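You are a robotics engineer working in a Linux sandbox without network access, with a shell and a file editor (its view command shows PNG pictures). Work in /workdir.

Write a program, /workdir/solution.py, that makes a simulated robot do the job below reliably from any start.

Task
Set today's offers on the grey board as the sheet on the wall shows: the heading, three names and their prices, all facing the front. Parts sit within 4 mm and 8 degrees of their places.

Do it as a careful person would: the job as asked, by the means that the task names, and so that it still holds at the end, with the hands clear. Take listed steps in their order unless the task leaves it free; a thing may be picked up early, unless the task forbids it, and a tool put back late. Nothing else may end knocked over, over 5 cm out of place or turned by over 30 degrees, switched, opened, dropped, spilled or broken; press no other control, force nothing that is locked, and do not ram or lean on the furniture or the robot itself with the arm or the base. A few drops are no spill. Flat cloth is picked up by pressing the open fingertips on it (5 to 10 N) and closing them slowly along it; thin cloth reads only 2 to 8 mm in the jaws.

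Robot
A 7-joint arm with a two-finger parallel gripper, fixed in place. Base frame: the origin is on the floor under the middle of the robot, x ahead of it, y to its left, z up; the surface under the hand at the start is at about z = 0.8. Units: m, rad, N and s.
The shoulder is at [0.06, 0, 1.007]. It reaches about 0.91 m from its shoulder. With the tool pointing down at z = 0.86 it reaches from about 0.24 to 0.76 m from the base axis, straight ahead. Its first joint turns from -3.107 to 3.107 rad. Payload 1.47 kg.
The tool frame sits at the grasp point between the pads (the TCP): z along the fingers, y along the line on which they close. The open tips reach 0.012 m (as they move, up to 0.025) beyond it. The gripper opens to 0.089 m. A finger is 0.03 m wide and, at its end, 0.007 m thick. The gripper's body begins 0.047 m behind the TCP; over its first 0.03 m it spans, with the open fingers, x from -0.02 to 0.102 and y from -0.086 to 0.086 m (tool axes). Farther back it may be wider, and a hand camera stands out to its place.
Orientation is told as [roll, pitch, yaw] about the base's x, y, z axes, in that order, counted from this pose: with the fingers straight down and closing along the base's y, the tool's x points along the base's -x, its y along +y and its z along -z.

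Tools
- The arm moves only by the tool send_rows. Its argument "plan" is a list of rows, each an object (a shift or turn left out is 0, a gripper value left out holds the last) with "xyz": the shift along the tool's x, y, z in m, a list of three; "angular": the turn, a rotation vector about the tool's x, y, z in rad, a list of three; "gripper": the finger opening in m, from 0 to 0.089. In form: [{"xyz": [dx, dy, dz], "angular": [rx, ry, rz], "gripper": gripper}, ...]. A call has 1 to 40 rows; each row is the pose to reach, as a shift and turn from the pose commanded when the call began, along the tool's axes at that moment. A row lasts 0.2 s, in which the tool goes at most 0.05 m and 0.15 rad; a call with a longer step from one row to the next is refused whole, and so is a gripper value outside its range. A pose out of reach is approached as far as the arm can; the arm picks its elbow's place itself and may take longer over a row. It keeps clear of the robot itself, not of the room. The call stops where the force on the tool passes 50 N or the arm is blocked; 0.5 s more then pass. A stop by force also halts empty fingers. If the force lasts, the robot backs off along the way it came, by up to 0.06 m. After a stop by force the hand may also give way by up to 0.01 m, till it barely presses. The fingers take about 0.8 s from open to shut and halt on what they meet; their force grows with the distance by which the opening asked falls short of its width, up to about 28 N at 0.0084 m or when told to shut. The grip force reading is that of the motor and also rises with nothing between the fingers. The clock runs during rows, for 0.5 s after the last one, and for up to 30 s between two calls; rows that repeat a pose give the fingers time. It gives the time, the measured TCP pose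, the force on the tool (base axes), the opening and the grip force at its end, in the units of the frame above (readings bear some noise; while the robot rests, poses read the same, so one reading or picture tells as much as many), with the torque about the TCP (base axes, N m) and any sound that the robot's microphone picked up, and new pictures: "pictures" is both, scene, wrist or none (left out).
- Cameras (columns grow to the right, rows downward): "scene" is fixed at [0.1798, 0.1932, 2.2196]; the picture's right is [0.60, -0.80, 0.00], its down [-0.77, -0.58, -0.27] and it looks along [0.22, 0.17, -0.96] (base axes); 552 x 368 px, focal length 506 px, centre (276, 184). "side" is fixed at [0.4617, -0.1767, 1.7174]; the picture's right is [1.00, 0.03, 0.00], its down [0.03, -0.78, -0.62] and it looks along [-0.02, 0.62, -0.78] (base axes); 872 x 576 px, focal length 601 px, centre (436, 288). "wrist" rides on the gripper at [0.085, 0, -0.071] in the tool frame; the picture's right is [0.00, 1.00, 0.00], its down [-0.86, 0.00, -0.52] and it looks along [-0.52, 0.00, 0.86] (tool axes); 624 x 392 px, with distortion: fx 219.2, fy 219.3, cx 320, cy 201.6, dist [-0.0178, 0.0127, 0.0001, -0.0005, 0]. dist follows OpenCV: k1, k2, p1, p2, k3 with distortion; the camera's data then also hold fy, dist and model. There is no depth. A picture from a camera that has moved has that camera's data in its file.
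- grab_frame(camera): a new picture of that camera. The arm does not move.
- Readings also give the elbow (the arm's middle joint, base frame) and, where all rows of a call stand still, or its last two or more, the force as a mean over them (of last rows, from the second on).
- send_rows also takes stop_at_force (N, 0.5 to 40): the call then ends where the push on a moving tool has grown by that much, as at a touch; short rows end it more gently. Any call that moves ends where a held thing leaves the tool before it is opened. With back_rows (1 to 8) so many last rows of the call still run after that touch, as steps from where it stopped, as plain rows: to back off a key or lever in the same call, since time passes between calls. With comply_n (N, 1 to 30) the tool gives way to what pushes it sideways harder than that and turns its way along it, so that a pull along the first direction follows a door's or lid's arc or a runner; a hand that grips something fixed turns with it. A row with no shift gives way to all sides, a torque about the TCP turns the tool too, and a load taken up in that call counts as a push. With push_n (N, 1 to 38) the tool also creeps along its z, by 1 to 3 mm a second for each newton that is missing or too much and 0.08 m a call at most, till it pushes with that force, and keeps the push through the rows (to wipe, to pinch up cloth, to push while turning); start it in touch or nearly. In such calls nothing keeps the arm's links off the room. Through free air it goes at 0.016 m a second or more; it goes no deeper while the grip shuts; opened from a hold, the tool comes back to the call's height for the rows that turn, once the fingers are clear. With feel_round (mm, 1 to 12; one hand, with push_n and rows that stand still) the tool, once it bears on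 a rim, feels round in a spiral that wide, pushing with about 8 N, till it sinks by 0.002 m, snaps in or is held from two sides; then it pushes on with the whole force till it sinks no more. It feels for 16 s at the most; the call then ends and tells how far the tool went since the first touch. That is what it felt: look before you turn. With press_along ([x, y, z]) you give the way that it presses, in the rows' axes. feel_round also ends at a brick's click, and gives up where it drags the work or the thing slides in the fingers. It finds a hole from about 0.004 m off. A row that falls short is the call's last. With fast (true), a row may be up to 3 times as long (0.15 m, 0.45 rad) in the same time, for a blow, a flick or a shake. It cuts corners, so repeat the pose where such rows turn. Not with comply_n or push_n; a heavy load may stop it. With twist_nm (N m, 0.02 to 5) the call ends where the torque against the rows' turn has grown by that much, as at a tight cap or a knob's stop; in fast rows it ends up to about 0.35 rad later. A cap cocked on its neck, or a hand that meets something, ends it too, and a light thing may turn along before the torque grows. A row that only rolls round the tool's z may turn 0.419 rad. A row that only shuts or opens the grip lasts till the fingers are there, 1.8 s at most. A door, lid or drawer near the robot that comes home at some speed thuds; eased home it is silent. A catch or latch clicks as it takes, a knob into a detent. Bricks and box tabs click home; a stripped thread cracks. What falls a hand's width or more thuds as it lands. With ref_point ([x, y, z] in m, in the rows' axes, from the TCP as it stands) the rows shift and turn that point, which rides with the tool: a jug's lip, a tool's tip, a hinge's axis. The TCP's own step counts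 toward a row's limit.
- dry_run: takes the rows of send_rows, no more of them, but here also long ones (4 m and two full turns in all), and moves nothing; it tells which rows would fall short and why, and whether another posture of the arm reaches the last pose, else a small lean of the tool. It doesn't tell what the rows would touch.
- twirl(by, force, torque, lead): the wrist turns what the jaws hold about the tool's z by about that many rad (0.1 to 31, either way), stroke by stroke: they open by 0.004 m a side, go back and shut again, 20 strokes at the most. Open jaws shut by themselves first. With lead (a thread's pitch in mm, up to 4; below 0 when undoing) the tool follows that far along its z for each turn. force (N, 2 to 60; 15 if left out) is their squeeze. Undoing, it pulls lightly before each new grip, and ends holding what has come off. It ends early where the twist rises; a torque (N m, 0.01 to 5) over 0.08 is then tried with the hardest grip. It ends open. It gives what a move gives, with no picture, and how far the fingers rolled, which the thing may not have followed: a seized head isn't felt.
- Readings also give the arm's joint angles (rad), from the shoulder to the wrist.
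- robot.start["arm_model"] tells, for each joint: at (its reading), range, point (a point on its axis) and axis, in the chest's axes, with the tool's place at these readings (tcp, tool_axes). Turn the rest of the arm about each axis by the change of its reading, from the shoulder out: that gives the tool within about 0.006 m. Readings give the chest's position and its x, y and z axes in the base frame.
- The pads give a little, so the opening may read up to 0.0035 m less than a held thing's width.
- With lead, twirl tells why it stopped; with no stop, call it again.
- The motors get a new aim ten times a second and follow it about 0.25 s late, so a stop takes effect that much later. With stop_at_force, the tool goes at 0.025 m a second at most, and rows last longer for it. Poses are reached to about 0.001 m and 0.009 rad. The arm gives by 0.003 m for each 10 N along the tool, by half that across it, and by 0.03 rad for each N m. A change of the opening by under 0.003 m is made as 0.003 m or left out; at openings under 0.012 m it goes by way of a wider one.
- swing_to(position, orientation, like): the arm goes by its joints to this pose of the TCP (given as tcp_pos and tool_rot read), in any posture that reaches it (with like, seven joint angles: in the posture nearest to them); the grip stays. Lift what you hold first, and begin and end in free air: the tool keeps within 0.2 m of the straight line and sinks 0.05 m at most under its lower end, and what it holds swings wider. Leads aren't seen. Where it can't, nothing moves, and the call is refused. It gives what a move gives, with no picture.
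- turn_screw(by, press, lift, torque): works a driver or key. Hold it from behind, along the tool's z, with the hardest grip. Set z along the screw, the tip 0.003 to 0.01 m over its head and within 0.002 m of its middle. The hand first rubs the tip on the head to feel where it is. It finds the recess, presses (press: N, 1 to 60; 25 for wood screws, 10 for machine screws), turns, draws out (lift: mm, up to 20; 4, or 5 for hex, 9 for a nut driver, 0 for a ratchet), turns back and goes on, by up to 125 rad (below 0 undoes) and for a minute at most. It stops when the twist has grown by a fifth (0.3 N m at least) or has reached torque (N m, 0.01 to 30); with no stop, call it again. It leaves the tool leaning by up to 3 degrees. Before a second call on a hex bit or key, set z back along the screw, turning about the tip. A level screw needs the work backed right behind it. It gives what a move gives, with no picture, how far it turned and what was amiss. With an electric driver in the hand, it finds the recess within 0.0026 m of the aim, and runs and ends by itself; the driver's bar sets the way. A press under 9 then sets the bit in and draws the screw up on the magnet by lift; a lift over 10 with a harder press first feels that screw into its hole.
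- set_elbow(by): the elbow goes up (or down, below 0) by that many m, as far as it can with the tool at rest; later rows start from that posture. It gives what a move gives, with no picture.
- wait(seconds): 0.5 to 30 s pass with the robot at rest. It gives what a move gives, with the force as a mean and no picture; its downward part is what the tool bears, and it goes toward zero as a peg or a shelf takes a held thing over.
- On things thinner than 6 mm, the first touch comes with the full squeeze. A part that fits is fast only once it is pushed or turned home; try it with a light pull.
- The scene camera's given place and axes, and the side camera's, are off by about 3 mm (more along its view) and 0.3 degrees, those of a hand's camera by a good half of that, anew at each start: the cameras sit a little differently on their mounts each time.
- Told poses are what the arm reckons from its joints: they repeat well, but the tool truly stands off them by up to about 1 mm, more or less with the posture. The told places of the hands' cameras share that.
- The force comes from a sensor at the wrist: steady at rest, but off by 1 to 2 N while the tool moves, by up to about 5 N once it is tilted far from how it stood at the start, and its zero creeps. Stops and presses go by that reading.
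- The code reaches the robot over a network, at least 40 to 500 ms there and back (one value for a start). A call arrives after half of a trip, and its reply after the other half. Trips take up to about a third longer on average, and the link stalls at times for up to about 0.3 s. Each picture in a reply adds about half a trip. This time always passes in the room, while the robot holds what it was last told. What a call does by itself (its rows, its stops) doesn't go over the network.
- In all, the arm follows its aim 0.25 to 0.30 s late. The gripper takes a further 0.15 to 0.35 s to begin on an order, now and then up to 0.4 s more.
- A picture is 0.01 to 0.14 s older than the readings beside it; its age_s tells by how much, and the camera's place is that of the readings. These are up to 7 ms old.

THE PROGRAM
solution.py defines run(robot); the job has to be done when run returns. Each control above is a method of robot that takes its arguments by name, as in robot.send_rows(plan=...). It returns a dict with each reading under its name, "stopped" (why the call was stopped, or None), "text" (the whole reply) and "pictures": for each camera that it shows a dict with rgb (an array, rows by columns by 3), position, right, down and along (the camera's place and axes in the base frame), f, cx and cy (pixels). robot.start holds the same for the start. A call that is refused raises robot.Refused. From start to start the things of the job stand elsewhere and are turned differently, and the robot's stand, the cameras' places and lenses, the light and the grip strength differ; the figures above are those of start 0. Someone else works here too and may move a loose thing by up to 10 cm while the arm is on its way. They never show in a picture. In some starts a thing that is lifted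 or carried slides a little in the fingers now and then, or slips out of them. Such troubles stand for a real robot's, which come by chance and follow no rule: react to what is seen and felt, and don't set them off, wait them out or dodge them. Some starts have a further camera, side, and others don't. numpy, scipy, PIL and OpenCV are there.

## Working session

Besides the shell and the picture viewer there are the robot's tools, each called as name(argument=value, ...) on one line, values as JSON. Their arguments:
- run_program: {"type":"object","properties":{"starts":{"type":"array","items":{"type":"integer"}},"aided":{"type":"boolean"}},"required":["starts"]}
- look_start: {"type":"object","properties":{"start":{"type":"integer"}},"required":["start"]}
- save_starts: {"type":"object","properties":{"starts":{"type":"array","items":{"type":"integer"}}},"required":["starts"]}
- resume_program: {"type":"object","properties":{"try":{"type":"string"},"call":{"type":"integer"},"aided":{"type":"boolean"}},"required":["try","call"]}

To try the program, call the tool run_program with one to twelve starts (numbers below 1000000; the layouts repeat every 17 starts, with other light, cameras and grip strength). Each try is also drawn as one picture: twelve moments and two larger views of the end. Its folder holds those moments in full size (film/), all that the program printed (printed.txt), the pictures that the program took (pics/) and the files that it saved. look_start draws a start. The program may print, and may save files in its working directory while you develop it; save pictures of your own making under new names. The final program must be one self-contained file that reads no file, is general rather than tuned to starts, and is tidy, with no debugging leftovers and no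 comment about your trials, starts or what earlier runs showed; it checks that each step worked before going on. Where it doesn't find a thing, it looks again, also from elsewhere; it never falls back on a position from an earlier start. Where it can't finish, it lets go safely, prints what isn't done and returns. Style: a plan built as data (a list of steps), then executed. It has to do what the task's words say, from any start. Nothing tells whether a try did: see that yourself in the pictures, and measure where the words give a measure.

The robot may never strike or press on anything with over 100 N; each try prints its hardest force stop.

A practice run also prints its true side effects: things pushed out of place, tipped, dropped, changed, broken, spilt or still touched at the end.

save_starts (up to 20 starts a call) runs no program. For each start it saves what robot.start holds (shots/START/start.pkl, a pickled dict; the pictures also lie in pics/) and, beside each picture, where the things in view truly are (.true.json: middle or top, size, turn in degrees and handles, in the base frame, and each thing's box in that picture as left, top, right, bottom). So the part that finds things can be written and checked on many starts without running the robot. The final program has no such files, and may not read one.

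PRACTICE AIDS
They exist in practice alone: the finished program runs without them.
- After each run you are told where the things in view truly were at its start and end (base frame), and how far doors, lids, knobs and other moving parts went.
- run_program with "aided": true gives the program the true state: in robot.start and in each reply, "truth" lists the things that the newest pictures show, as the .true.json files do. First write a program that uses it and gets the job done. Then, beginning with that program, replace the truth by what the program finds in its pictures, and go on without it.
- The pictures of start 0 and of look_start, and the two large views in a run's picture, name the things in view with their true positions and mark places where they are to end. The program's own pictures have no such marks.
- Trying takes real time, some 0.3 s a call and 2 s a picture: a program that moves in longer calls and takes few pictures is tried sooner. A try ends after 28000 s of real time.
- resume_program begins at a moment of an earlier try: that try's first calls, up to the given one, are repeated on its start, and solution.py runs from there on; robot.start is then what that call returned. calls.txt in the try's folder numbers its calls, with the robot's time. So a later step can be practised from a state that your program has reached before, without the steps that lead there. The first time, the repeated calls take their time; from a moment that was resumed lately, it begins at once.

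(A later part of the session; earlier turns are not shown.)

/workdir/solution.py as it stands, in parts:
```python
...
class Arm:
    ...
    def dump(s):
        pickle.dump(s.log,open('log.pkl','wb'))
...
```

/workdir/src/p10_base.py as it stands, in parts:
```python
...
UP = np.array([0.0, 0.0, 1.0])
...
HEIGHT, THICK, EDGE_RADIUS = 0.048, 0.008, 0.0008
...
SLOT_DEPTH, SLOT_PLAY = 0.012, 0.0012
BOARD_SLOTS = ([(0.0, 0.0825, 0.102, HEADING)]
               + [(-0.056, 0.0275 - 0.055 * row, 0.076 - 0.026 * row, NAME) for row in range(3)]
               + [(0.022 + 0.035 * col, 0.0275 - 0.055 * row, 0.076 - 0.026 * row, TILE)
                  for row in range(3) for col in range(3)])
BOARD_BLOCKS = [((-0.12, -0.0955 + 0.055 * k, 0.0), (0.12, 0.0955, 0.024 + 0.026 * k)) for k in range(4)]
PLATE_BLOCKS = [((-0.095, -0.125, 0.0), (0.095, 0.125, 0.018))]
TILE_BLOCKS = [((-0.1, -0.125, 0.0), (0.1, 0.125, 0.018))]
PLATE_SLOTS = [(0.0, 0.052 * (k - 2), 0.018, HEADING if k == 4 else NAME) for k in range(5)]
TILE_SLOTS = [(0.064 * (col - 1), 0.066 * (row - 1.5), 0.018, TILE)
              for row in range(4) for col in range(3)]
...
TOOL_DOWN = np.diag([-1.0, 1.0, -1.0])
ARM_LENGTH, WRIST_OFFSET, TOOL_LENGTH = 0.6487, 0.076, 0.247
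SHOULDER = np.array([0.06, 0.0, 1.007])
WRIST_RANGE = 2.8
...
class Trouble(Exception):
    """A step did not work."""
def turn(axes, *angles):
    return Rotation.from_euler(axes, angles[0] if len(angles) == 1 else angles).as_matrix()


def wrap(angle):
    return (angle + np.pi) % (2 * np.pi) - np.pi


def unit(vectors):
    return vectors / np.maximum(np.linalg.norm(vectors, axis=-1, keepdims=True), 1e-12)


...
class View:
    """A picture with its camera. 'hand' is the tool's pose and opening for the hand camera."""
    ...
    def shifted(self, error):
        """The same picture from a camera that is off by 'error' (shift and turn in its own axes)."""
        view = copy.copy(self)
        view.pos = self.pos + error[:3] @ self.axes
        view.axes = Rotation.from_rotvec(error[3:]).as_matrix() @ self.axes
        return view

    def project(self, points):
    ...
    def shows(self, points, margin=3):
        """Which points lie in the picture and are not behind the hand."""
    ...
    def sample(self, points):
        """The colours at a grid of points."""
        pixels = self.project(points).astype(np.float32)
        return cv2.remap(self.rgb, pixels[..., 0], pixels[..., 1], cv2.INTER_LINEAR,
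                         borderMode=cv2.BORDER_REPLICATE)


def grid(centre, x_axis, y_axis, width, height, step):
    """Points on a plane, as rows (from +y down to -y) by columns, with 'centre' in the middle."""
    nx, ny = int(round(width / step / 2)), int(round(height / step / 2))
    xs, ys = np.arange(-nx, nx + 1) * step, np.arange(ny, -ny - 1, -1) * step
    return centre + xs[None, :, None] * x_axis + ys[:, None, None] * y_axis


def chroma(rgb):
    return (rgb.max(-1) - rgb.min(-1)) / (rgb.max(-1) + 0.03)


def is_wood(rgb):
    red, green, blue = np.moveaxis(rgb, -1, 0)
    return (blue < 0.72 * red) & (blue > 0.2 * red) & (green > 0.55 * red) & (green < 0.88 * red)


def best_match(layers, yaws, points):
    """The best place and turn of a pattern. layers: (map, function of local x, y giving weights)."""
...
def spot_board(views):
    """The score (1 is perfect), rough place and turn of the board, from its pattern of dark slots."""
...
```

```bash
cd /workdir; df -h . | tail -1; cat > src/p20_racks.py <<'EOF'


# ---------------------------------------------------------------- racks and their edges

def outline(low, high, eye, radius=0.0, spacing=0.006):
    """Points on the contour of a box seen from 'eye', with the edge's direction and outward normal."""
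    low, high = np.array(low, float), np.array(high, float)
    found = []
    for axis in range(3):
        a, b = (axis + 1) % 3, (axis + 2) % 3
        count = max(2, int((high[axis] - low[axis]) / spacing))
        for side_a in (-1, 1):
            for side_b in (-1, 1):
                corner, out = (low + high) / 2, np.zeros(3)
                out[[a, b]] = side_a, side_b
                corner = corner + out * (high - low) / 2
                facing = (eye - corner) * out > 0
                if facing[a] == facing[b]:
                    continue
                along = np.eye(3)[axis]
                normal = unit(np.cross(along, corner - eye))
                normal = normal * np.sign(normal @ out)
                for t in np.linspace(-1, 1, count) * ((high[axis] - low[axis]) / 2 - 0.002):
                    found.append((corner + t * along + radius * (normal - out), along, normal))
    return np.array(found).reshape(-1, 3, 3)


def hidden(points, eye, boxes):
    """Which points lie in or behind one of the boxes."""
    way = eye - points
    way[np.abs(way) < 1e-9] = 1e-9
    result = np.zeros(len(points), bool)
    for low, high in boxes:
        t = np.stack([(np.array(low) - points) / way, (np.array(high) - points) / way])
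        enter, leave = t.min(0).max(1), t.max(0).min(1)
        result |= (enter < leave) & (leave > 0) & (enter < 1)
    return result


@dataclass(eq=False)
class Rack:
    """The board or a holder: a body with slots. 'parts' maps a slot's number to what stands in it."""
    slots: list
    blocks: list
    origin: np.ndarray
    yaw: float
    parts: dict = field(default_factory=dict)
    pulled: float = 0.0

    @property
    def axes(self):
        return turn("z", self.yaw)

    def world(self, local):
        return self.origin + np.asarray(local, float) @ self.axes.T

    def local(self, world):
        return (np.asarray(world, float) - self.origin) @ self.axes

    def rim(self, slot):
        return self.world(self.slots[slot][:3])

    def part_box(self, slot):
        x, y, rim, length = self.slots[slot]
        half = np.array([length / 2, THICK / 2, 0])
        return np.array([x, y, rim]) - half, np.array([x, y, rim + HEIGHT - SLOT_DEPTH]) + half

    def boxes(self, grow=0.0):
        return ([(np.add(low, 2e-4), np.subtract(high, 2e-4)) for low, high in self.blocks]
                + [(low - grow, high + grow) for low, high in map(self.part_box, self.parts)])

    def slot_rims(self, slot):
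        x, y, rim, length = self.slots[slot]
        ex, ey = np.eye(3)[:2]
        found = []
        for side in (-1, 1):
            for t in np.linspace(-1, 1, int(length / 0.006)) * (length / 2 - 0.003):
                found.append(((x + t, y + side * (THICK + SLOT_PLAY) / 2, rim), ex, side * ey))
            for t in (-0.002, 0.0, 0.002):
                found.append(((x + side * (length + SLOT_PLAY) / 2, y + t, rim), ey, side * ex))
        return np.array(found)

    def edges(self, view, with_parts):
        """The edges that the view shows, in the rack's frame, and which of them are slot rims."""
        eye = self.local(view.pos)
        rims = [self.slot_rims(slot) for slot in range(len(self.slots)) if slot not in self.parts]
        body = np.concatenate([outline(*block, eye, spacing=0.012) for block in self.blocks])
        body = body[~hidden(body[:, 0] + 0.001 * body[:, 2], 2 * body[:, 0] - eye, self.boxes())]
        edges = np.concatenate(rims + [body])
        is_rim = np.arange(len(edges)) < len(edges) - len(body)
        keep = ~hidden(edges[:, 0], eye, self.boxes(grow=0.003))
        edges, is_rim = edges[keep], is_rim[keep]
        for slot in self.parts if with_parts else ():
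            low, high = self.part_box(slot)
            part = outline(low, high, eye, EDGE_RADIUS, 0.01)
            others = [self.part_box(other) for other in self.parts if other != slot]
            part = part[(part[:, 0, 2] > low[2] + 0.005) & ~hidden(part[:, 0], eye, others)]
            edges, is_rim = np.concatenate([edges, part]), np.append(is_rim, np.zeros(len(part), bool))
        keep = view.shows(self.world(edges[:, 0]))
        return edges[keep], is_rim[keep]


def find_edges(view, edges, dark_inside, reach):
    """For each expected edge point: the pixel of the best edge across it, its normal, and if it is clear."""
    pixels = view.project(edges[:, 0])
    tangent = unit(view.project(edges[:, 0] + 1e-4 * edges[:, 1]) - pixels)
    normal = tangent[:, ::-1] * [-1, 1]
    normal *= np.sign(((view.project(edges[:, 0] + 1e-4 * edges[:, 2]) - pixels) * normal).sum(1))[:, None]
    steps = np.arange(-reach - 2, reach + 2.01, 0.25)
    profile = 0
    for aside in (-1, 0, 1):
        line = ((pixels + aside * tangent)[:, None] + steps[:, None] * normal[:, None]).astype(np.float32)
        profile = profile + cv2.remap(view.rgb, line[..., 0], line[..., 1], cv2.INTER_CUBIC,
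                                      borderMode=cv2.BORDER_REPLICATE).clip(0) ** 2.2 / 3
    slope = 4 * gaussian_filter1d(profile, 2, axis=1, order=1)
    strength = np.where(dark_inside[:, None], slope.mean(2), np.sqrt((slope ** 2).mean(2)))
    contrast = strength / (gaussian_filter1d(profile.mean(2), 6, axis=1) + 0.01)
    peak = (strength > np.roll(strength, 1, 1)) & (strength >= np.roll(strength, -1, 1)) & (np.abs(steps) <= reach)
    merit = peak * np.minimum(contrast, 0.5) * np.exp(-0.5 * (steps / reach) ** 2)
    rows, best = np.arange(len(edges)), merit.argmax(1).clip(1, len(steps) - 2)
    before, top, after = (strength[rows, best + k] for k in (-1, 0, 1))
    offset = steps[best] + 0.125 * np.clip((after - before) / np.maximum(2 * top - before - after, 1e-9), -1, 1)
    return pixels + offset[:, None] * normal, normal, merit[rows, best] > 0.08


def fit_rack(rack, views, reaches, spread, with_parts=False, camera_spread=None, cover=None):
    """Fits the rack's place (and, if asked, the camera's error) to the edges in the views.

    spread: how far x, y, z and the turn may be off. cover: which points something else hides.
    Returns the fitted rack, the camera's error and the share of the edge points that agree.
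    """
    scale = np.array(list(spread) + list(camera_spread or ()))
    params = np.zeros(len(scale))

    def state(params):
        change = params * scale
        moved = copy.copy(rack)
        moved.origin, moved.yaw = rack.origin + change[:3], rack.yaw + change[3]
        return moved, [view.shifted(change[4:]) for view in views] if camera_spread else views

    def misses(params, found):
        moved, cameras = state(params)
        return [((view.project(moved.world(points)) - pixels) * normals).sum(1)
                for view, (points, pixels, normals) in zip(cameras, found)]

    share = 0.0
    for reach in reaches:
        moved, cameras = state(params)
        found, total = [], 0
        for view in cameras:
            edges, is_rim = moved.edges(view, with_parts)
            if cover is not None:
                keep = ~cover(moved.world(edges[:, 0]), view)
                edges, is_rim = edges[keep], is_rim[keep]
            if not len(edges):
                return rack, np.zeros(6), 0.0
            in_world = edges @ moved.axes.T
            in_world[:, 0] += moved.origin
            pixels, normals, clear = find_edges(view, in_world, is_rim, reach)
            found.append((edges[clear, 0], pixels[clear], normals[clear]))
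            total += len(edges)

        def cost(params):
            miss = np.concatenate(misses(params, found)) / (0.2 * reach)
            return np.concatenate([0.5 * np.sign(miss) * np.sqrt(np.log1p(miss ** 2)), params])
        params = least_squares(cost, params, max_nfev=15).x
        share = (np.abs(np.concatenate(misses(params, found))) < 1.2).sum() / max(total, 30)
    return state(params)[0], (params * scale)[4:], share


def spot_holder(views, board, side):
    """The score (1 is perfect), rough place and turn of the wooden holder on one side of the board."""
    step = 0.004
    points = grid(board.world([0.3 * side, -0.06, 0.018]), *board.axes.T[:2], 0.6, 0.6, step)
    wood, count = np.zeros((2,) + points.shape[:2], np.float32)
    for view in views:
        rgb, seen = view.sample(points), view.shows(points)
        wood += seen * np.where(is_wood(rgb), 1.0, np.where(chroma(rgb) > 0.35, 0.5, 0.0))
        count += seen
    layer = np.where(count > 0, wood / np.maximum(count, 1) - 0.3, 0).astype(np.float32)

    def weights(x, y):
        outside = np.maximum(np.abs(x) - 0.0975, np.abs(y) - 0.125)
        rough = np.clip(-outside / step * 2, -1, 1) * (outside < 0.02)
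        return rough / (0.7 * (rough > 0).sum() - 0.3 * rough[rough < 0].sum())
    return best_match([(layer, weights)], board.yaw + np.radians(np.arange(-45, 46, 1.5)), points)
EOF
cat > src/p30_arm.py <<'EOF'


# ---------------------------------------------------------------- the arm

@dataclass
class Pose:
    """A tool pose. At yaw 0 the hand camera looks along +x; a negative pitch raises its gaze.

    The yaw is not wrapped: it also tells which way the wrist is wound.
    """
    pos: np.ndarray
    yaw: float
    roll: float = 0.0
    pitch: float = 0.0

    @classmethod
    def of(cls, pos, axes, near_yaw):
        yaw, roll, pitch = Rotation.from_matrix(axes @ TOOL_DOWN).as_euler("ZXY")
        return cls(np.array(pos, float), near_yaw + wrap(yaw - near_yaw), roll, pitch)

    @property
    def axes(self):
        return turn("ZXY", self.yaw, self.roll, self.pitch) @ TOOL_DOWN

    @property
    def angles(self):
        return np.array([self.yaw, self.roll, self.pitch])

    def plus(self, shift):
        return Pose(self.pos + shift, *self.angles)

    def spare_reach(self):
        """How much farther the arm could stretch in this pose."""
        back = -self.axes[:, 2]
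        span = self.pos + TOOL_LENGTH * back - SHOULDER
        along = span @ back
        return ARM_LENGTH - np.hypot(along, np.linalg.norm(span - along * back) - WRIST_OFFSET)

    def within_reach(self, spare=0.015):
        """This pose, drawn toward the robot as far as needed."""
        pose = self
        for _ in range(100):
            if pose.spare_reach() >= spare:
                break
            pose = pose.plus(0.003 * unit((SHOULDER - pose.pos) * [1, 1, 0]))
        return pose


def wound(pos, yaw):
    """The yaw as the wrist can take it at this place, or the nearest that it can."""
    middle = np.arctan2(pos[1], pos[0] - SHOULDER[0]) - np.pi
    return middle + np.clip(wrap(yaw - middle), -WRIST_RANGE, WRIST_RANGE)


class Arm:
    """Moves the tool through poses, keeps track of where it is told to be and takes pictures."""

    def __init__(self, robot):
        self.robot, self.reply = robot, robot.start
        joints = self.reply["joint angles"]
        pos = self.reply["tcp_pos"]
        self.pose = Pose(np.array(pos, float), np.arctan2(pos[1], pos[0] - SHOULDER[0]) - np.pi - joints[6])
        self.pose = self.measured()
        self.mounts, self.camera_error = [], np.zeros(6)

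    def measured(self):
        axes = turn("xyz", *self.reply["tool_rot"]) @ TOOL_DOWN
        return Pose.of(self.reply["tcp_pos"], axes, self.pose.yaw)

    @property
    def opening(self):
        return self.reply["opening"]

    def view(self, camera="wrist"):
        """The picture of the last reply. The hand camera's place also gives the finest tool pose."""
        view = View(self.reply["pictures"][camera])
        if camera != "wrist":
            return view
        read = self.measured()
        if len(self.mounts) < 12:
            self.mounts.append(np.vstack([view.axes, view.pos - read.pos]) @ read.axes)
        mount = np.mean(self.mounts, 0)
        axes = Rotation.from_matrix(view.axes.T @ mount[:3]).as_matrix()
        view.hand = (view.pos - axes @ mount[3], axes, self.opening)
        return view.shifted(self.camera_error)

    def move(self, *poses, grip=None, step=0.04, guard=None, hold=0, pictures="none"):
        """Goes through the poses in straight lines. Returns False if something stopped it."""
        path, last = [], self.pose
        for pose in poses or [self.pose]:
            shift, swing = pose.pos - last.pos, pose.angles - last.angles
            count = max(1, int(np.ceil(max(np.linalg.norm(shift) / step, np.abs(swing).sum() / 0.14))))
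            path += [Pose(last.pos + shift * k / count, *(last.angles + swing * k / count))
                     for k in range(1, count + 1)]
            last = pose
        path += [last] * hold
        while path:
            start, rows = self.pose, []
            while path and len(rows) < 40 and np.abs(path[0].angles - start.angles).sum() < 2.9:
                self.pose = path.pop(0)
                rows.append({"xyz": ((self.pose.pos - start.pos) @ start.axes).tolist(),
                             "angular": Rotation.from_matrix(start.axes.T @ self.pose.axes).as_rotvec().tolist()})
                if grip is not None:
                    rows[-1]["gripper"] = grip
            options = {"stop_at_force": guard} if guard else {}
            try:
                self.reply = self.robot.send_rows(plan=rows, pictures="none" if path else pictures, **options)
            except self.robot.Refused as refusal:
                self.pose = start
                raise Trouble(f"a move was refused ({refusal})") from None
            if self.reply["stopped"] or np.linalg.norm(self.reply["tcp_pos"] - self.pose.pos) > 0.006 \
                    or "out of reach" in self.reply["text"]:
                self.pose = self.measured()
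                return False
        return True

    def go(self, *poses, **options):
        """A move through free air."""
        if not self.move(*poses, **options):
            raise Trouble(f"the arm did not get through ({self.reply['stopped'] or 'it fell short'})")

    def look(self, *poses, pictures="wrist", **options):
        """Goes through the poses in free air, settles and returns the hand camera's view."""
        self.go(*poses, hold=2, pictures=pictures, **options)
        view = self.view()
        self.pose = Pose.of(*view.hand[:2], self.pose.yaw)
        return view

    def camera_at(self, place, yaw, pitch=0.0):
        """The pose that brings the hand camera as near to this place and gaze as the arm can."""
        mount = np.mean(self.mounts, 0)[3]
        pose = Pose(place, wound(place, yaw), 0.0, pitch)
        for _ in range(2):
            pose = Pose(place - pose.axes @ mount, pose.yaw, 0.0, pitch).within_reach()
            pose.yaw = wound(pose.pos, yaw)
        return pose
EOF
cat > dev_tail.py <<'EOF'


# ---- development harness (not part of the final program)
import pickle as _pickle, time as _time, traceback as _tb
class _Rec:
    def __init__(s, robot):
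        s._r = robot; s.start = robot.start; s.Refused = robot.Refused; s.log = [('start', {}, s._strip(robot.start))]
    def _strip(s, r):
        r = dict(r); r['pictures'] = {c: {k: v for k, v in p.items() if k != 'rgb'} for c, p in (r.get('pictures') or {}).items()}
        return r
    def __getattr__(s, n):
        f = getattr(s._r, n)
        def g(**kw):
            try: r = f(**kw)
            except s.Refused as e:
                s.log.append((n, kw, {'refused': str(e)})); raise
            s.log.append((n, kw, s._strip(r))); return r
        return g
_run = run
def run(robot):
    global _REC
    _REC = rec = _Rec(robot); t = _time.time()
    try: _run(rec)
    finally:
        _pickle.dump(rec.log, open('rec.pkl', 'wb')); print('real s', round(_time.time() - t), 'cpu', round(_time.process_time()))
EOF
cat > replay.py <<'EOF'
import pickle,glob,cv2,numpy as np,os
def load(d):
    log=pickle.load(open(d+'/rec.pkl','rb'))
    files={c:sorted(glob.glob(f'{d}/pics/*_{c}.png')) for c in ('wrist','scene','side')}
    for n,kw,r in log:
        for c,p in r.get('pictures',{}).items():
            if files[c]: p['file']=files[c].pop(0)
    return log
def fill(r):
    r=dict(r); r['pictures']={c:dict(p,rgb=cv2.imread(p['file'])[:,:,::-1].copy()) for c,p in r.get('pictures',{}).items() if 'file' in p}
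    return r
class End(BaseException): pass
class Fake:
    class Refused(Exception): pass
    def __init__(s,d):
        s.log=load(d); s.i=0; s.start=fill(s.log[0][2])
    def __getattr__(s,n):
        def g(**kw):
            s.i+=1
            if s.i>=len(s.log): raise End()
            m,k,r=s.log[s.i]
            if m!=n: print('DIVERGED at',s.i,m,n); raise End()
            if 'refused' in r: raise s.Refused(r['refused'])
            return fill(r)
        return g
EOF
cat > src/x_survey.py <<'EOF'

def run(robot):
    arm = Arm(robot)
    views = [arm.view("scene"), arm.view()]
    score, at, yaw = spot_board(views)
    board = Rack(BOARD_SLOTS, BOARD_BLOCKS, at, yaw)
    print('spot', score, at, yaw, arm.pose)
    P = lambda x, y, z: board.world([x, y, z])
    first = Pose(P(0, -0.1, 0.28), wound(P(0, -0.1, 0.28), yaw)).within_reach()
    v = arm.look(first, pictures="both"); scene = arm.view("scene")
    print(arm.reply['joint angles'])
    board, _, share = fit_rack(board, [v], (8, 5, 3, 2), (0.01, 0.01, 0.003, 0.03))
    print('first', board.origin, np.degrees(board.yaw), share)
    b = board.yaw
    cal = [v]
    holders = {}
    for side in (-1, 1):
        sc, at, yaw = spot_holder([views[0], scene, v], board, side)
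        print('holder', side, sc, at, np.degrees(yaw))
        holders[side] = Rack(PLATE_SLOTS if side < 0 else TILE_SLOTS, PLATE_BLOCKS if side < 0 else TILE_BLOCKS, at - 0.018 * UP, yaw)
    cal.append(arm.look(arm.camera_at(P(-0.07, -0.02, 0.25), b)))
    cal.append(arm.look(arm.camera_at(P(-0.06, -0.14, 0.24), b + np.pi / 2 - 0.45, -0.3)))
    arm.look(arm.camera_at(P(-0.05, -0.12, 0.40), b + np.pi / 2 - 0.45, -0.85))
    arm.look(arm.camera_at(P(-0.17, -0.14, 0.42), b + np.pi / 2 - 0.45, -0.85))
    H = holders[-1]
    arm.look(arm.camera_at(H.world([0, -0.17, 0.17]), H.yaw + np.pi / 2, -0.35))
    arm.look(arm.camera_at(H.world([0, -0.06, 0.17]), H.yaw + np.pi / 2, -0.35))
    arm.look(arm.camera_at(H.world([-0.08, -0.02, 0.27]), H.yaw))
    cal.append(arm.look(arm.camera_at(P(0.0, 0.03, 0.26), b - np.pi / 2)))
    cal.append(arm.look(arm.camera_at(P(0.07, -0.02, 0.25), b - np.pi)))
    H = holders[1]
    arm.look(arm.camera_at(H.world([0.08, -0.02, 0.27]), H.yaw - np.pi))
    arm.look(arm.camera_at(H.world([0, -0.17, 0.17]), H.yaw + np.pi / 2, -0.35))
    arm.look(arm.camera_at(H.world([0, -0.05, 0.17]), H.yaw + np.pi / 2, -0.35))
    board, err, share = fit_rack(board, cal, (5, 3, 2, 2), (0.01, 0.01, 0.001, 0.03), camera_spread=(0.003,) * 3 + (0.004,) * 3)
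    print('cal', board.origin, np.degrees(board.yaw), share, err * 1000)
EOF
cat src/p10_base.py src/p20_racks.py src/p30_arm.py src/x_survey.py dev_tail.py > solution.py
```

```text
/dev/vda        252G  1.6G   80G   2% /
```

run_program(starts=[4,9,6], aided=true)

```text
start 4: the program ran to its end; ended at 47 s after 14 calls; force stops 0; side effects: none; picture: runs/006_start4/film.png
truly, at the start (base frame, m): heading plate middle [0.454, 0.54, 0.83], turned -42.0 degrees; noodle name plate middle [0.385, 0.463, 0.83], turned -42.0 degrees; number seven tile middle [0.672, 0.121, 0.83], turned -55.0 degrees; number eight tile middle [0.617, 0.084, 0.83], turned -55.0 degrees; number zero tile middle [0.653, 0.031, 0.83], turned -55.0 degrees; salt name plate middle [0.315, 0.385, 0.83], turned -42.0 degrees; number eight tile middle [0.762, 0.106, 0.83], turned -55.0 degrees; number two tile middle [0.799, 0.053, 0.83], turned -55.0 degrees; number five tile middle [0.69, -0.022, 0.83], turned -55.0 degrees; vinegar name plate middle [0.419, 0.502, 0.83], turned -42.0 degrees; number seven tile middle [0.817, 0.143, 0.83], turned -55.0 degrees; number four tile middle [0.78, 0.196, 0.83], turned -55.0 degrees; number zero tile middle [0.726, 0.159, 0.83], turned -55.0 degrees
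truly, at the end (base frame, m): heading plate middle [0.454, 0.54, 0.83], turned -42.0 degrees; noodle name plate middle [0.385, 0.463, 0.83], turned -42.0 degrees; number seven tile middle [0.672, 0.121, 0.83], turned -55.0 degrees; number eight tile middle [0.617, 0.084, 0.83], turned -55.0 degrees; number zero tile middle [0.653, 0.031, 0.83], turned -55.0 degrees; salt name plate middle [0.315, 0.385, 0.83], turned -42.0 degrees; number eight tile middle [0.762, 0.106, 0.83], turned -55.0 degrees; number two tile middle [0.799, 0.053, 0.83], turned -55.0 degrees; number five tile middle [0.69, -0.022, 0.83], turned -55.0 degrees; vinegar name plate middle [0.419, 0.502, 0.83], turned -42.0 degrees; number seven tile middle [0.817, 0.143, 0.83], turned -55.0 degrees; number four tile middle [0.78, 0.196, 0.83], turned -55.0 degrees; number zero tile middle [0.726, 0.159, 0.83], turned -55.0 degrees; number nine tile middle [0.853, 0.091, 0.83], turned -55.0 degrees; number three tile middle [0.708, 0.068, 0.83], turned -55.0 degrees; number tile holder middle [0.735, 0.087, 0.809], turned -55.0 degrees
spot 0.9255658388137817 [0.572 0.288 0.8  ] -0.7853981633974483 Pose(pos=array([ 0.4185, -0.0478,  1.1588]), yaw=np.float64(-6.283185307179586), roll=np.float64(0.0), pitch=np.float64(0.0))
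[-0.391, 0.07, 0.885, 1.663, -0.054, 1.433, -1.857]
first [0.57188743 0.28967419 0.8003512 ] -44.92684394190163 0.9879518072289156
holder -1 0.7261809706687927 [0.3821699  0.45630929 0.8183512 ] -41.92684394190163
holder 1 0.7285167574882507 [0.73337128 0.08340503 0.8183512 ] -55.42684394190163
cal [0.57471436 0.29215163 0.79942804] -44.964571793534176 0.9886547811993517 [ 1.57785974 -0.4320363   1.29755274 -0.59521931 -5.55285261 -3.71834109]
real s 44 cpu 5

start 9: the program ran to its end; ended at 45 s after 13 calls; force stops 0; side effects: none; picture: runs/006_start9/film.png
truly, at the start (base frame, m): heading plate middle [0.449, 0.574, 0.83], turned -49.0 degrees; noodle name plate middle [0.37, 0.506, 0.83], turned -49.0 degrees; number seven tile middle [0.66, 0.163, 0.83], turned -46.0 degrees; number eight tile middle [0.613, 0.117, 0.83], turned -46.0 degrees; number zero tile middle [0.657, 0.071, 0.83], turned -46.0 degrees; salt name plate middle [0.291, 0.439, 0.83], turned -49.0 degrees; number eight tile middle [0.752, 0.163, 0.83], turned -46.0 degrees; number two tile middle [0.797, 0.117, 0.83], turned -46.0 degrees; number five tile middle [0.702, 0.025, 0.83], turned -46.0 degrees; vinegar name plate middle [0.409, 0.54, 0.83], turned -49.0 degrees; number seven tile middle [0.8, 0.209, 0.83], turned -46.0 degrees; number four tile middle [0.755, 0.255, 0.83], turned -46.0 degrees; number zero tile middle [0.708, 0.209, 0.83], turned -46.0 degrees; polenta name plate middle [0.33, 0.472, 0.83], turned -49.0 degrees; name plate holder middle [0.37, 0.506, 0.809], turned -49.0 degrees
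truly, at the end (base frame, m): heading plate middle [0.449, 0.574, 0.83], turned -49.0 degrees; noodle name plate middle [0.37, 0.506, 0.83], turned -49.0 degrees; number seven tile middle [0.66, 0.163, 0.83], turned -46.0 degrees; number eight tile middle [0.613, 0.117, 0.83], turned -46.0 degrees; number zero tile middle [0.657, 0.071, 0.83], turned -46.0 degrees; salt name plate middle [0.291, 0.439, 0.83], turned -49.0 degrees; number eight tile middle [0.752, 0.163, 0.83], turned -46.0 degrees; number two tile middle [0.797, 0.117, 0.83], turned -46.0 degrees; number five tile middle [0.702, 0.025, 0.83], turned -46.0 degrees; vinegar name plate middle [0.409, 0.54, 0.83], turned -49.0 degrees; number seven tile middle [0.8, 0.209, 0.83], turned -46.0 degrees; number four tile middle [0.755, 0.255, 0.83], turned -46.0 degrees; number zero tile middle [0.708, 0.209, 0.83], turned -46.0 degrees; number three tile middle [0.705, 0.117, 0.83], turned -46.0 degrees; number nine tile middle [0.844, 0.163, 0.83], turned -46.0 degrees; number tile holder middle [0.728, 0.14, 0.809], turned -46.0 degrees
spot 0.9223090410232544 [0.569 0.363 0.8  ] -0.7853981633974483 Pose(pos=array([0.2437, 0.3221, 1.1485]), yaw=np.float64(0.0019999999999997797), roll=np.float64(0.0), pitch=np.float64(0.0))
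[0.752, 0.178, -0.187, 1.503, 0.031, 1.466, -1.791]
first [0.57237251 0.36444809 0.79856962] -45.21137476617261 0.9879518072289156
holder -1 0.7493518590927124 [0.36641003 0.5038018  0.81656962] -49.71137476617261
holder 1 0.672688364982605 [0.72145379 0.14045084 0.81656962] -46.71137476617261
cal [0.57303959 0.36357511 0.79861432] -45.05032199788941 0.9892299407646742 [-1.18133922  0.23916322  0.45584145  2.49454993 -2.95520721  0.24493356]
real s 44 cpu 5

start 6: the program ran to its end; ended at 39 s after 13 calls; force stops 0; side effects: none; picture: runs/006_start6/film.png
truly, at the start (base frame, m): heading plate middle [0.317, 0.529, 0.83], turned -46.0 degrees; noodle name plate middle [0.242, 0.457, 0.83], turned -46.0 degrees; number seven tile middle [0.537, 0.105, 0.83], turned -49.0 degrees; number eight tile middle [0.487, 0.062, 0.83], turned -49.0 degrees; number zero tile middle [0.529, 0.013, 0.83], turned -49.0 degrees; salt name plate middle [0.166, 0.386, 0.83], turned -46.0 degrees; number eight tile middle [0.629, 0.1, 0.83], turned -49.0 degrees; number two tile middle [0.671, 0.052, 0.83], turned -49.0 degrees; number five tile middle [0.571, -0.035, 0.83], turned -49.0 degrees; vinegar name plate middle [0.279, 0.493, 0.83], turned -46.0 degrees; number seven tile middle [0.679, 0.143, 0.83], turned -49.0 degrees; number four tile middle [0.637, 0.192, 0.83], turned -49.0 degrees; number zero tile middle [0.587, 0.148, 0.83], turned -49.0 degrees; number three tile middle [0.579, 0.057, 0.83], turned -49.0 degrees; offers board middle [0.433, 0.292, 0.851], turned -45.0 degrees; number one tile middle [0.621, 0.009, 0.83], turned -49.0 degrees
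truly, at the end (base frame, m): heading plate middle [0.317, 0.529, 0.83], turned -46.0 degrees; noodle name plate middle [0.242, 0.457, 0.83], turned -46.0 degrees; number seven tile middle [0.537, 0.105, 0.83], turned -49.0 degrees; number eight tile middle [0.487, 0.062, 0.83], turned -49.0 degrees; number zero tile middle [0.529, 0.013, 0.83], turned -49.0 degrees; salt name plate middle [0.166, 0.386, 0.83], turned -46.0 degrees; number eight tile middle [0.629, 0.1, 0.83], turned -49.0 degrees; number two tile middle [0.671, 0.052, 0.83], turned -49.0 degrees; number five tile middle [0.571, -0.035, 0.83], turned -49.0 degrees; vinegar name plate middle [0.279, 0.493, 0.83], turned -46.0 degrees; number seven tile middle [0.679, 0.143, 0.83], turned -49.0 degrees; number four tile middle [0.637, 0.192, 0.83], turned -49.0 degrees; number zero tile middle [0.587, 0.148, 0.83], turned -49.0 degrees; number nine tile middle [0.721, 0.095, 0.83], turned -49.0 degrees; number three tile middle [0.579, 0.057, 0.83], turned -49.0 degrees; number tile holder middle [0.604, 0.078, 0.809], turned -49.0 degrees
spot 0.48564207553863525 [0.434 0.291 0.8  ] -0.7853981633974483 Pose(pos=array([0.4301, 0.0956, 1.1695]), yaw=np.float64(-0.0019999999999997797), roll=np.float64(0.0), pitch=np.float64(-0.0019999999999999996))
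[1.354, -0.435, -0.576, 2.061, -0.229, 1.457, -1.508]
first [0.43405888 0.29242467 0.79745691] -45.06491990915426 0.983132530120482
holder -1 0.17870214581489563 [0.23625499 0.45669767 0.81545691] -45.06491990915426
holder 1 0.7333853840827942 [0.59787039 0.08293532 0.81545691] -48.064919909154256
cal [0.43260396 0.29169328 0.79936342] -44.94817451616442 0.9806555615260613 [-0.53197958  1.32868597 -2.35612147 -0.75468023  2.59522046  3.79028423]
real s 41 cpu 5
```

```bash
cd /workdir; ls; ls runs; wc -l src/*; cat src/p10_base.py
```

```text
cam.py
common.py
crops.py
dev_tail.py
mont.py
pics
replay.py
runs
shots
showlog.py
solution.py
src
start0
t1.py
t2.py
t3.py
t4.py
t5.py
t6.py
tmp
002_start0
003_start0
004_start0
005_start5
006_start4
006_start6
006_start9
  187 src/p10_base.py
  186 src/p20_racks.py
  136 src/p30_arm.py
   36 src/x_survey.py
  545 total
"""Sets the day's offers on the stepped grey board as the sheet on the wall shows them.

The hand camera surveys the board, the sheet and the two holders. Every field of the sheet is
paired with the part that looks the same, the pairs become a list of steps, and the steps are run.
Units: m, rad, N.
"""
import copy
from dataclasses import dataclass, field

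import cv2
import numpy as np
from scipy.ndimage import binary_fill_holes, gaussian_filter1d, map_coordinates
from scipy.optimize import least_squares, linear_sum_assignment
from scipy.spatial.transform import Rotation

UP = np.array([0.0, 0.0, 1.0])

# The things of the job. A rack's frame: x to the right as seen from the front, y to the back,
# z up from the counter. A slot is (x, y, height of its rim, length of the part that it takes).
COUNTER_Z = 0.8
HEIGHT, THICK, EDGE_RADIUS = 0.048, 0.008, 0.0008
HEADING, NAME, TILE = 0.16, 0.11, 0.03
SLOT_DEPTH, SLOT_PLAY = 0.012, 0.0012
BOARD_SLOTS = ([(0.0, 0.0825, 0.102, HEADING)]
               + [(-0.056, 0.0275 - 0.055 * row, 0.076 - 0.026 * row, NAME) for row in range(3)]
               + [(0.022 + 0.035 * col, 0.0275 - 0.055 * row, 0.076 - 0.026 * row, TILE)
                  for row in range(3) for col in range(3)])
BOARD_BLOCKS = [((-0.12, -0.0955 + 0.055 * k, 0.0), (0.12, 0.0955, 0.024 + 0.026 * k)) for k in range(4)]
PLATE_BLOCKS = [((-0.095, -0.125, 0.0), (0.095, 0.125, 0.018))]
TILE_BLOCKS = [((-0.1, -0.125, 0.0), (0.1, 0.125, 0.018))]
PLATE_SLOTS = [(0.0, 0.052 * (k - 2), 0.018, HEADING if k == 4 else NAME) for k in range(5)]
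TILE_SLOTS = [(0.064 * (col - 1), 0.066 * (row - 1.5), 0.018, TILE)
              for row in range(4) for col in range(3)]

# The arm and its hand.
TOOL_DOWN = np.diag([-1.0, 1.0, -1.0])
ARM_LENGTH, WRIST_OFFSET, TOOL_LENGTH = 0.6487, 0.076, 0.247
SHOULDER = np.array([0.06, 0.0, 1.007])
WRIST_RANGE = 2.8
WIDE_OPEN = 0.089


class Trouble(Exception):
    """A step did not work."""


def turn(axes, *angles):
    return Rotation.from_euler(axes, angles[0] if len(angles) == 1 else angles).as_matrix()


def wrap(angle):
    return (angle + np.pi) % (2 * np.pi) - np.pi


def unit(vectors):
    return vectors / np.maximum(np.linalg.norm(vectors, axis=-1, keepdims=True), 1e-12)


# ---------------------------------------------------------------- pictures

class View:
    """A picture with its camera. 'hand' is the tool's pose and opening for the hand camera."""

    def __init__(self, picture, hand=None):
        rgb = np.asarray(picture["rgb"], np.float32) / 255 + 1e-3
        top, low = rgb.max(2), rgb.min(2)
        grey = (low > 0.7 * top) & (top >= np.percentile(top, 60)) & (top < 0.98)
        white = np.median(rgb[grey], 0) if grey.sum() > 500 else np.full(3, 0.6)
        self.rgb = (rgb / white).astype(np.float32)
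        self.pos = np.array(picture["position"], float)
        self.axes = Rotation.from_matrix([picture["right"], picture["down"], picture["along"]]).as_matrix()
        self.focal = np.array([picture["f"], picture.get("fy") or picture["f"]], float)
        self.centre = np.array([picture["cx"], picture["cy"]], float)
        self.dist = np.zeros(5) if picture.get("dist") is None else np.array(picture["dist"], float)
        self.hand = hand

    def shifted(self, error):
        """The same picture from a camera that is off by 'error' (shift and turn in its own axes)."""
        view = copy.copy(self)
        view.pos = self.pos + error[:3] @ self.axes
        view.axes = Rotation.from_rotvec(error[3:]).as_matrix() @ self.axes
        return view

    def project(self, points):
        local = (points - self.pos) @ self.axes.T
        x, y = np.moveaxis(np.clip(local[..., :2] / np.maximum(local[..., 2:], 1e-6), -3, 3), -1, 0)
        k1, k2, p1, p2, k3 = self.dist
        r2 = x * x + y * y
        gain = 1 + r2 * (k1 + r2 * (k2 + r2 * k3))
        bent = np.stack([x * gain + 2 * p1 * x * y + p2 * (r2 + 2 * x * x),
                         y * gain + 2 * p2 * x * y + p1 * (r2 + 2 * y * y)], -1)
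        return bent * self.focal + self.centre

    def shows(self, points, margin=3):
        """Which points lie in the picture and are not behind the hand."""
        pixels = self.project(points)
        size = np.array(self.rgb.shape[1::-1])
        seen = ((pixels >= margin) & (pixels <= size - 1 - margin)).all(-1)
        seen &= (points - self.pos) @ self.axes[2] > 0.01
        if self.hand is not None:
            at = np.clip(np.round(pixels).astype(int), 0, size - 1)
            seen &= ~self.hand_mask()[at[..., 1], at[..., 0]]
        return seen

    def hand_mask(self):
        if not hasattr(self, "_hand_mask"):
            tcp, axes, opening = self.hand
            tip = 0.026 - 0.013 * max(0.0, (opening - 0.03) / 0.06) ** 2
            inner = opening / 2 - 0.001
            links = [((inner, inner + 0.011), (tip - 0.025, tip + 0.002)),
                     ((inner, inner + 0.02), (tip - 0.055, tip - 0.016)),
                     ((0.0, 0.06), (-0.062, -0.046)),
                     ((inner - 0.004, inner + 0.042), (-0.062, tip - 0.055)),
                     ((inner, 0.058 + 0.4 * opening), (-0.062, tip - 0.062))]
            mask = np.zeros(self.rgb.shape[:2], np.uint8)
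            for side in (-1, 1):
                for ys, zs in links:
                    corners = np.array([(x, side * y, z) for x in (-0.018, 0.018) for y in ys for z in zs])
                    hull = cv2.convexHull(np.round(self.project(tcp + corners @ axes.T)).astype(np.int32))
                    cv2.fillConvexPoly(mask, hull, 1)
            self._hand_mask = mask > 0
        return self._hand_mask

    def sample(self, points):
        """The colours at a grid of points."""
        pixels = self.project(points).astype(np.float32)
        return cv2.remap(self.rgb, pixels[..., 0], pixels[..., 1], cv2.INTER_LINEAR,
                         borderMode=cv2.BORDER_REPLICATE)


def grid(centre, x_axis, y_axis, width, height, step):
    """Points on a plane, as rows (from +y down to -y) by columns, with 'centre' in the middle."""
    nx, ny = int(round(width / step / 2)), int(round(height / step / 2))
    xs, ys = np.arange(-nx, nx + 1) * step, np.arange(ny, -ny - 1, -1) * step
    return centre + xs[None, :, None] * x_axis + ys[:, None, None] * y_axis


def chroma(rgb):
    return (rgb.max(-1) - rgb.min(-1)) / (rgb.max(-1) + 0.03)


def is_wood(rgb):
    red, green, blue = np.moveaxis(rgb, -1, 0)
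    return (blue < 0.72 * red) & (blue > 0.2 * red) & (green > 0.55 * red) & (green < 0.88 * red)


def best_match(layers, yaws, points):
    """The best place and turn of a pattern. layers: (map, function of local x, y giving weights)."""
    step = np.linalg.norm(points[0, 1] - points[0, 0])
    x_axis, y_axis = unit(points[0, 1] - points[0, 0]), unit(points[0, 0] - points[1, 0])
    offsets = grid(np.zeros(3), x_axis, y_axis, 0.36, 0.36, step)
    best = (-np.inf, None, None)
    for yaw in yaws:
        x, y, _ = np.moveaxis(offsets @ turn("z", yaw), -1, 0)
        score = sum(cv2.filter2D(image, -1, weights(x, y).astype(np.float32), borderType=cv2.BORDER_CONSTANT)
                    for image, weights in layers)
        at = np.unravel_index(score.argmax(), score.shape)
        if score[at] > best[0]:
            best = (float(score[at]), points[at], yaw)
    return best


def spot_board(views):
    """The score (1 is perfect), rough place and turn of the board, from its pattern of dark slots."""
    step = 0.003
    points = grid(np.array([0.35, 0.0, COUNTER_Z]), np.eye(3)[0], np.eye(3)[1], 1.1, 1.7, step)
    area = sum(slot[3] for slot in BOARD_SLOTS) * 0.006 / step ** 2
    layers = []
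    for rim in sorted({slot[2] for slot in BOARD_SLOTS}):
        darkness, count = np.zeros((2,) + points.shape[:2], np.float32)
        for view in views:
            rgb = view.sample(points + rim * UP)
            light = np.log(rgb.mean(2) + 0.03)
            groove = cv2.morphologyEx(light, cv2.MORPH_BLACKHAT, np.ones((5, 5), np.uint8))
            seen = view.shows(points + rim * UP)
            darkness += np.clip(groove / 0.5, 0, 1) * seen * (cv2.blur(chroma(rgb), (7, 7)) < 0.25)
            count += seen
        slots = [slot for slot in BOARD_SLOTS if slot[2] == rim]

        def weights(x, y, slots=slots):
            off = np.abs(y - slots[0][1])
            along = np.any([np.abs(x - slot[0]) < slot[3] / 2 for slot in slots], 0)
            beside = (off > 0.008) & (off < 0.014) & (np.abs(x) < 0.12)
            return ((off < 0.003) * np.where(along, 1.0, -0.5 * (np.abs(x) < 0.12)) - 0.4 * beside) / area
        layers.append((darkness / np.maximum(count, 1), weights))
    coarse = best_match(layers, np.radians(np.arange(-180, 1, 3)), points)
    return best_match(layers, coarse[2] + np.radians([-2, -1, 0, 1, 2]), points)
```

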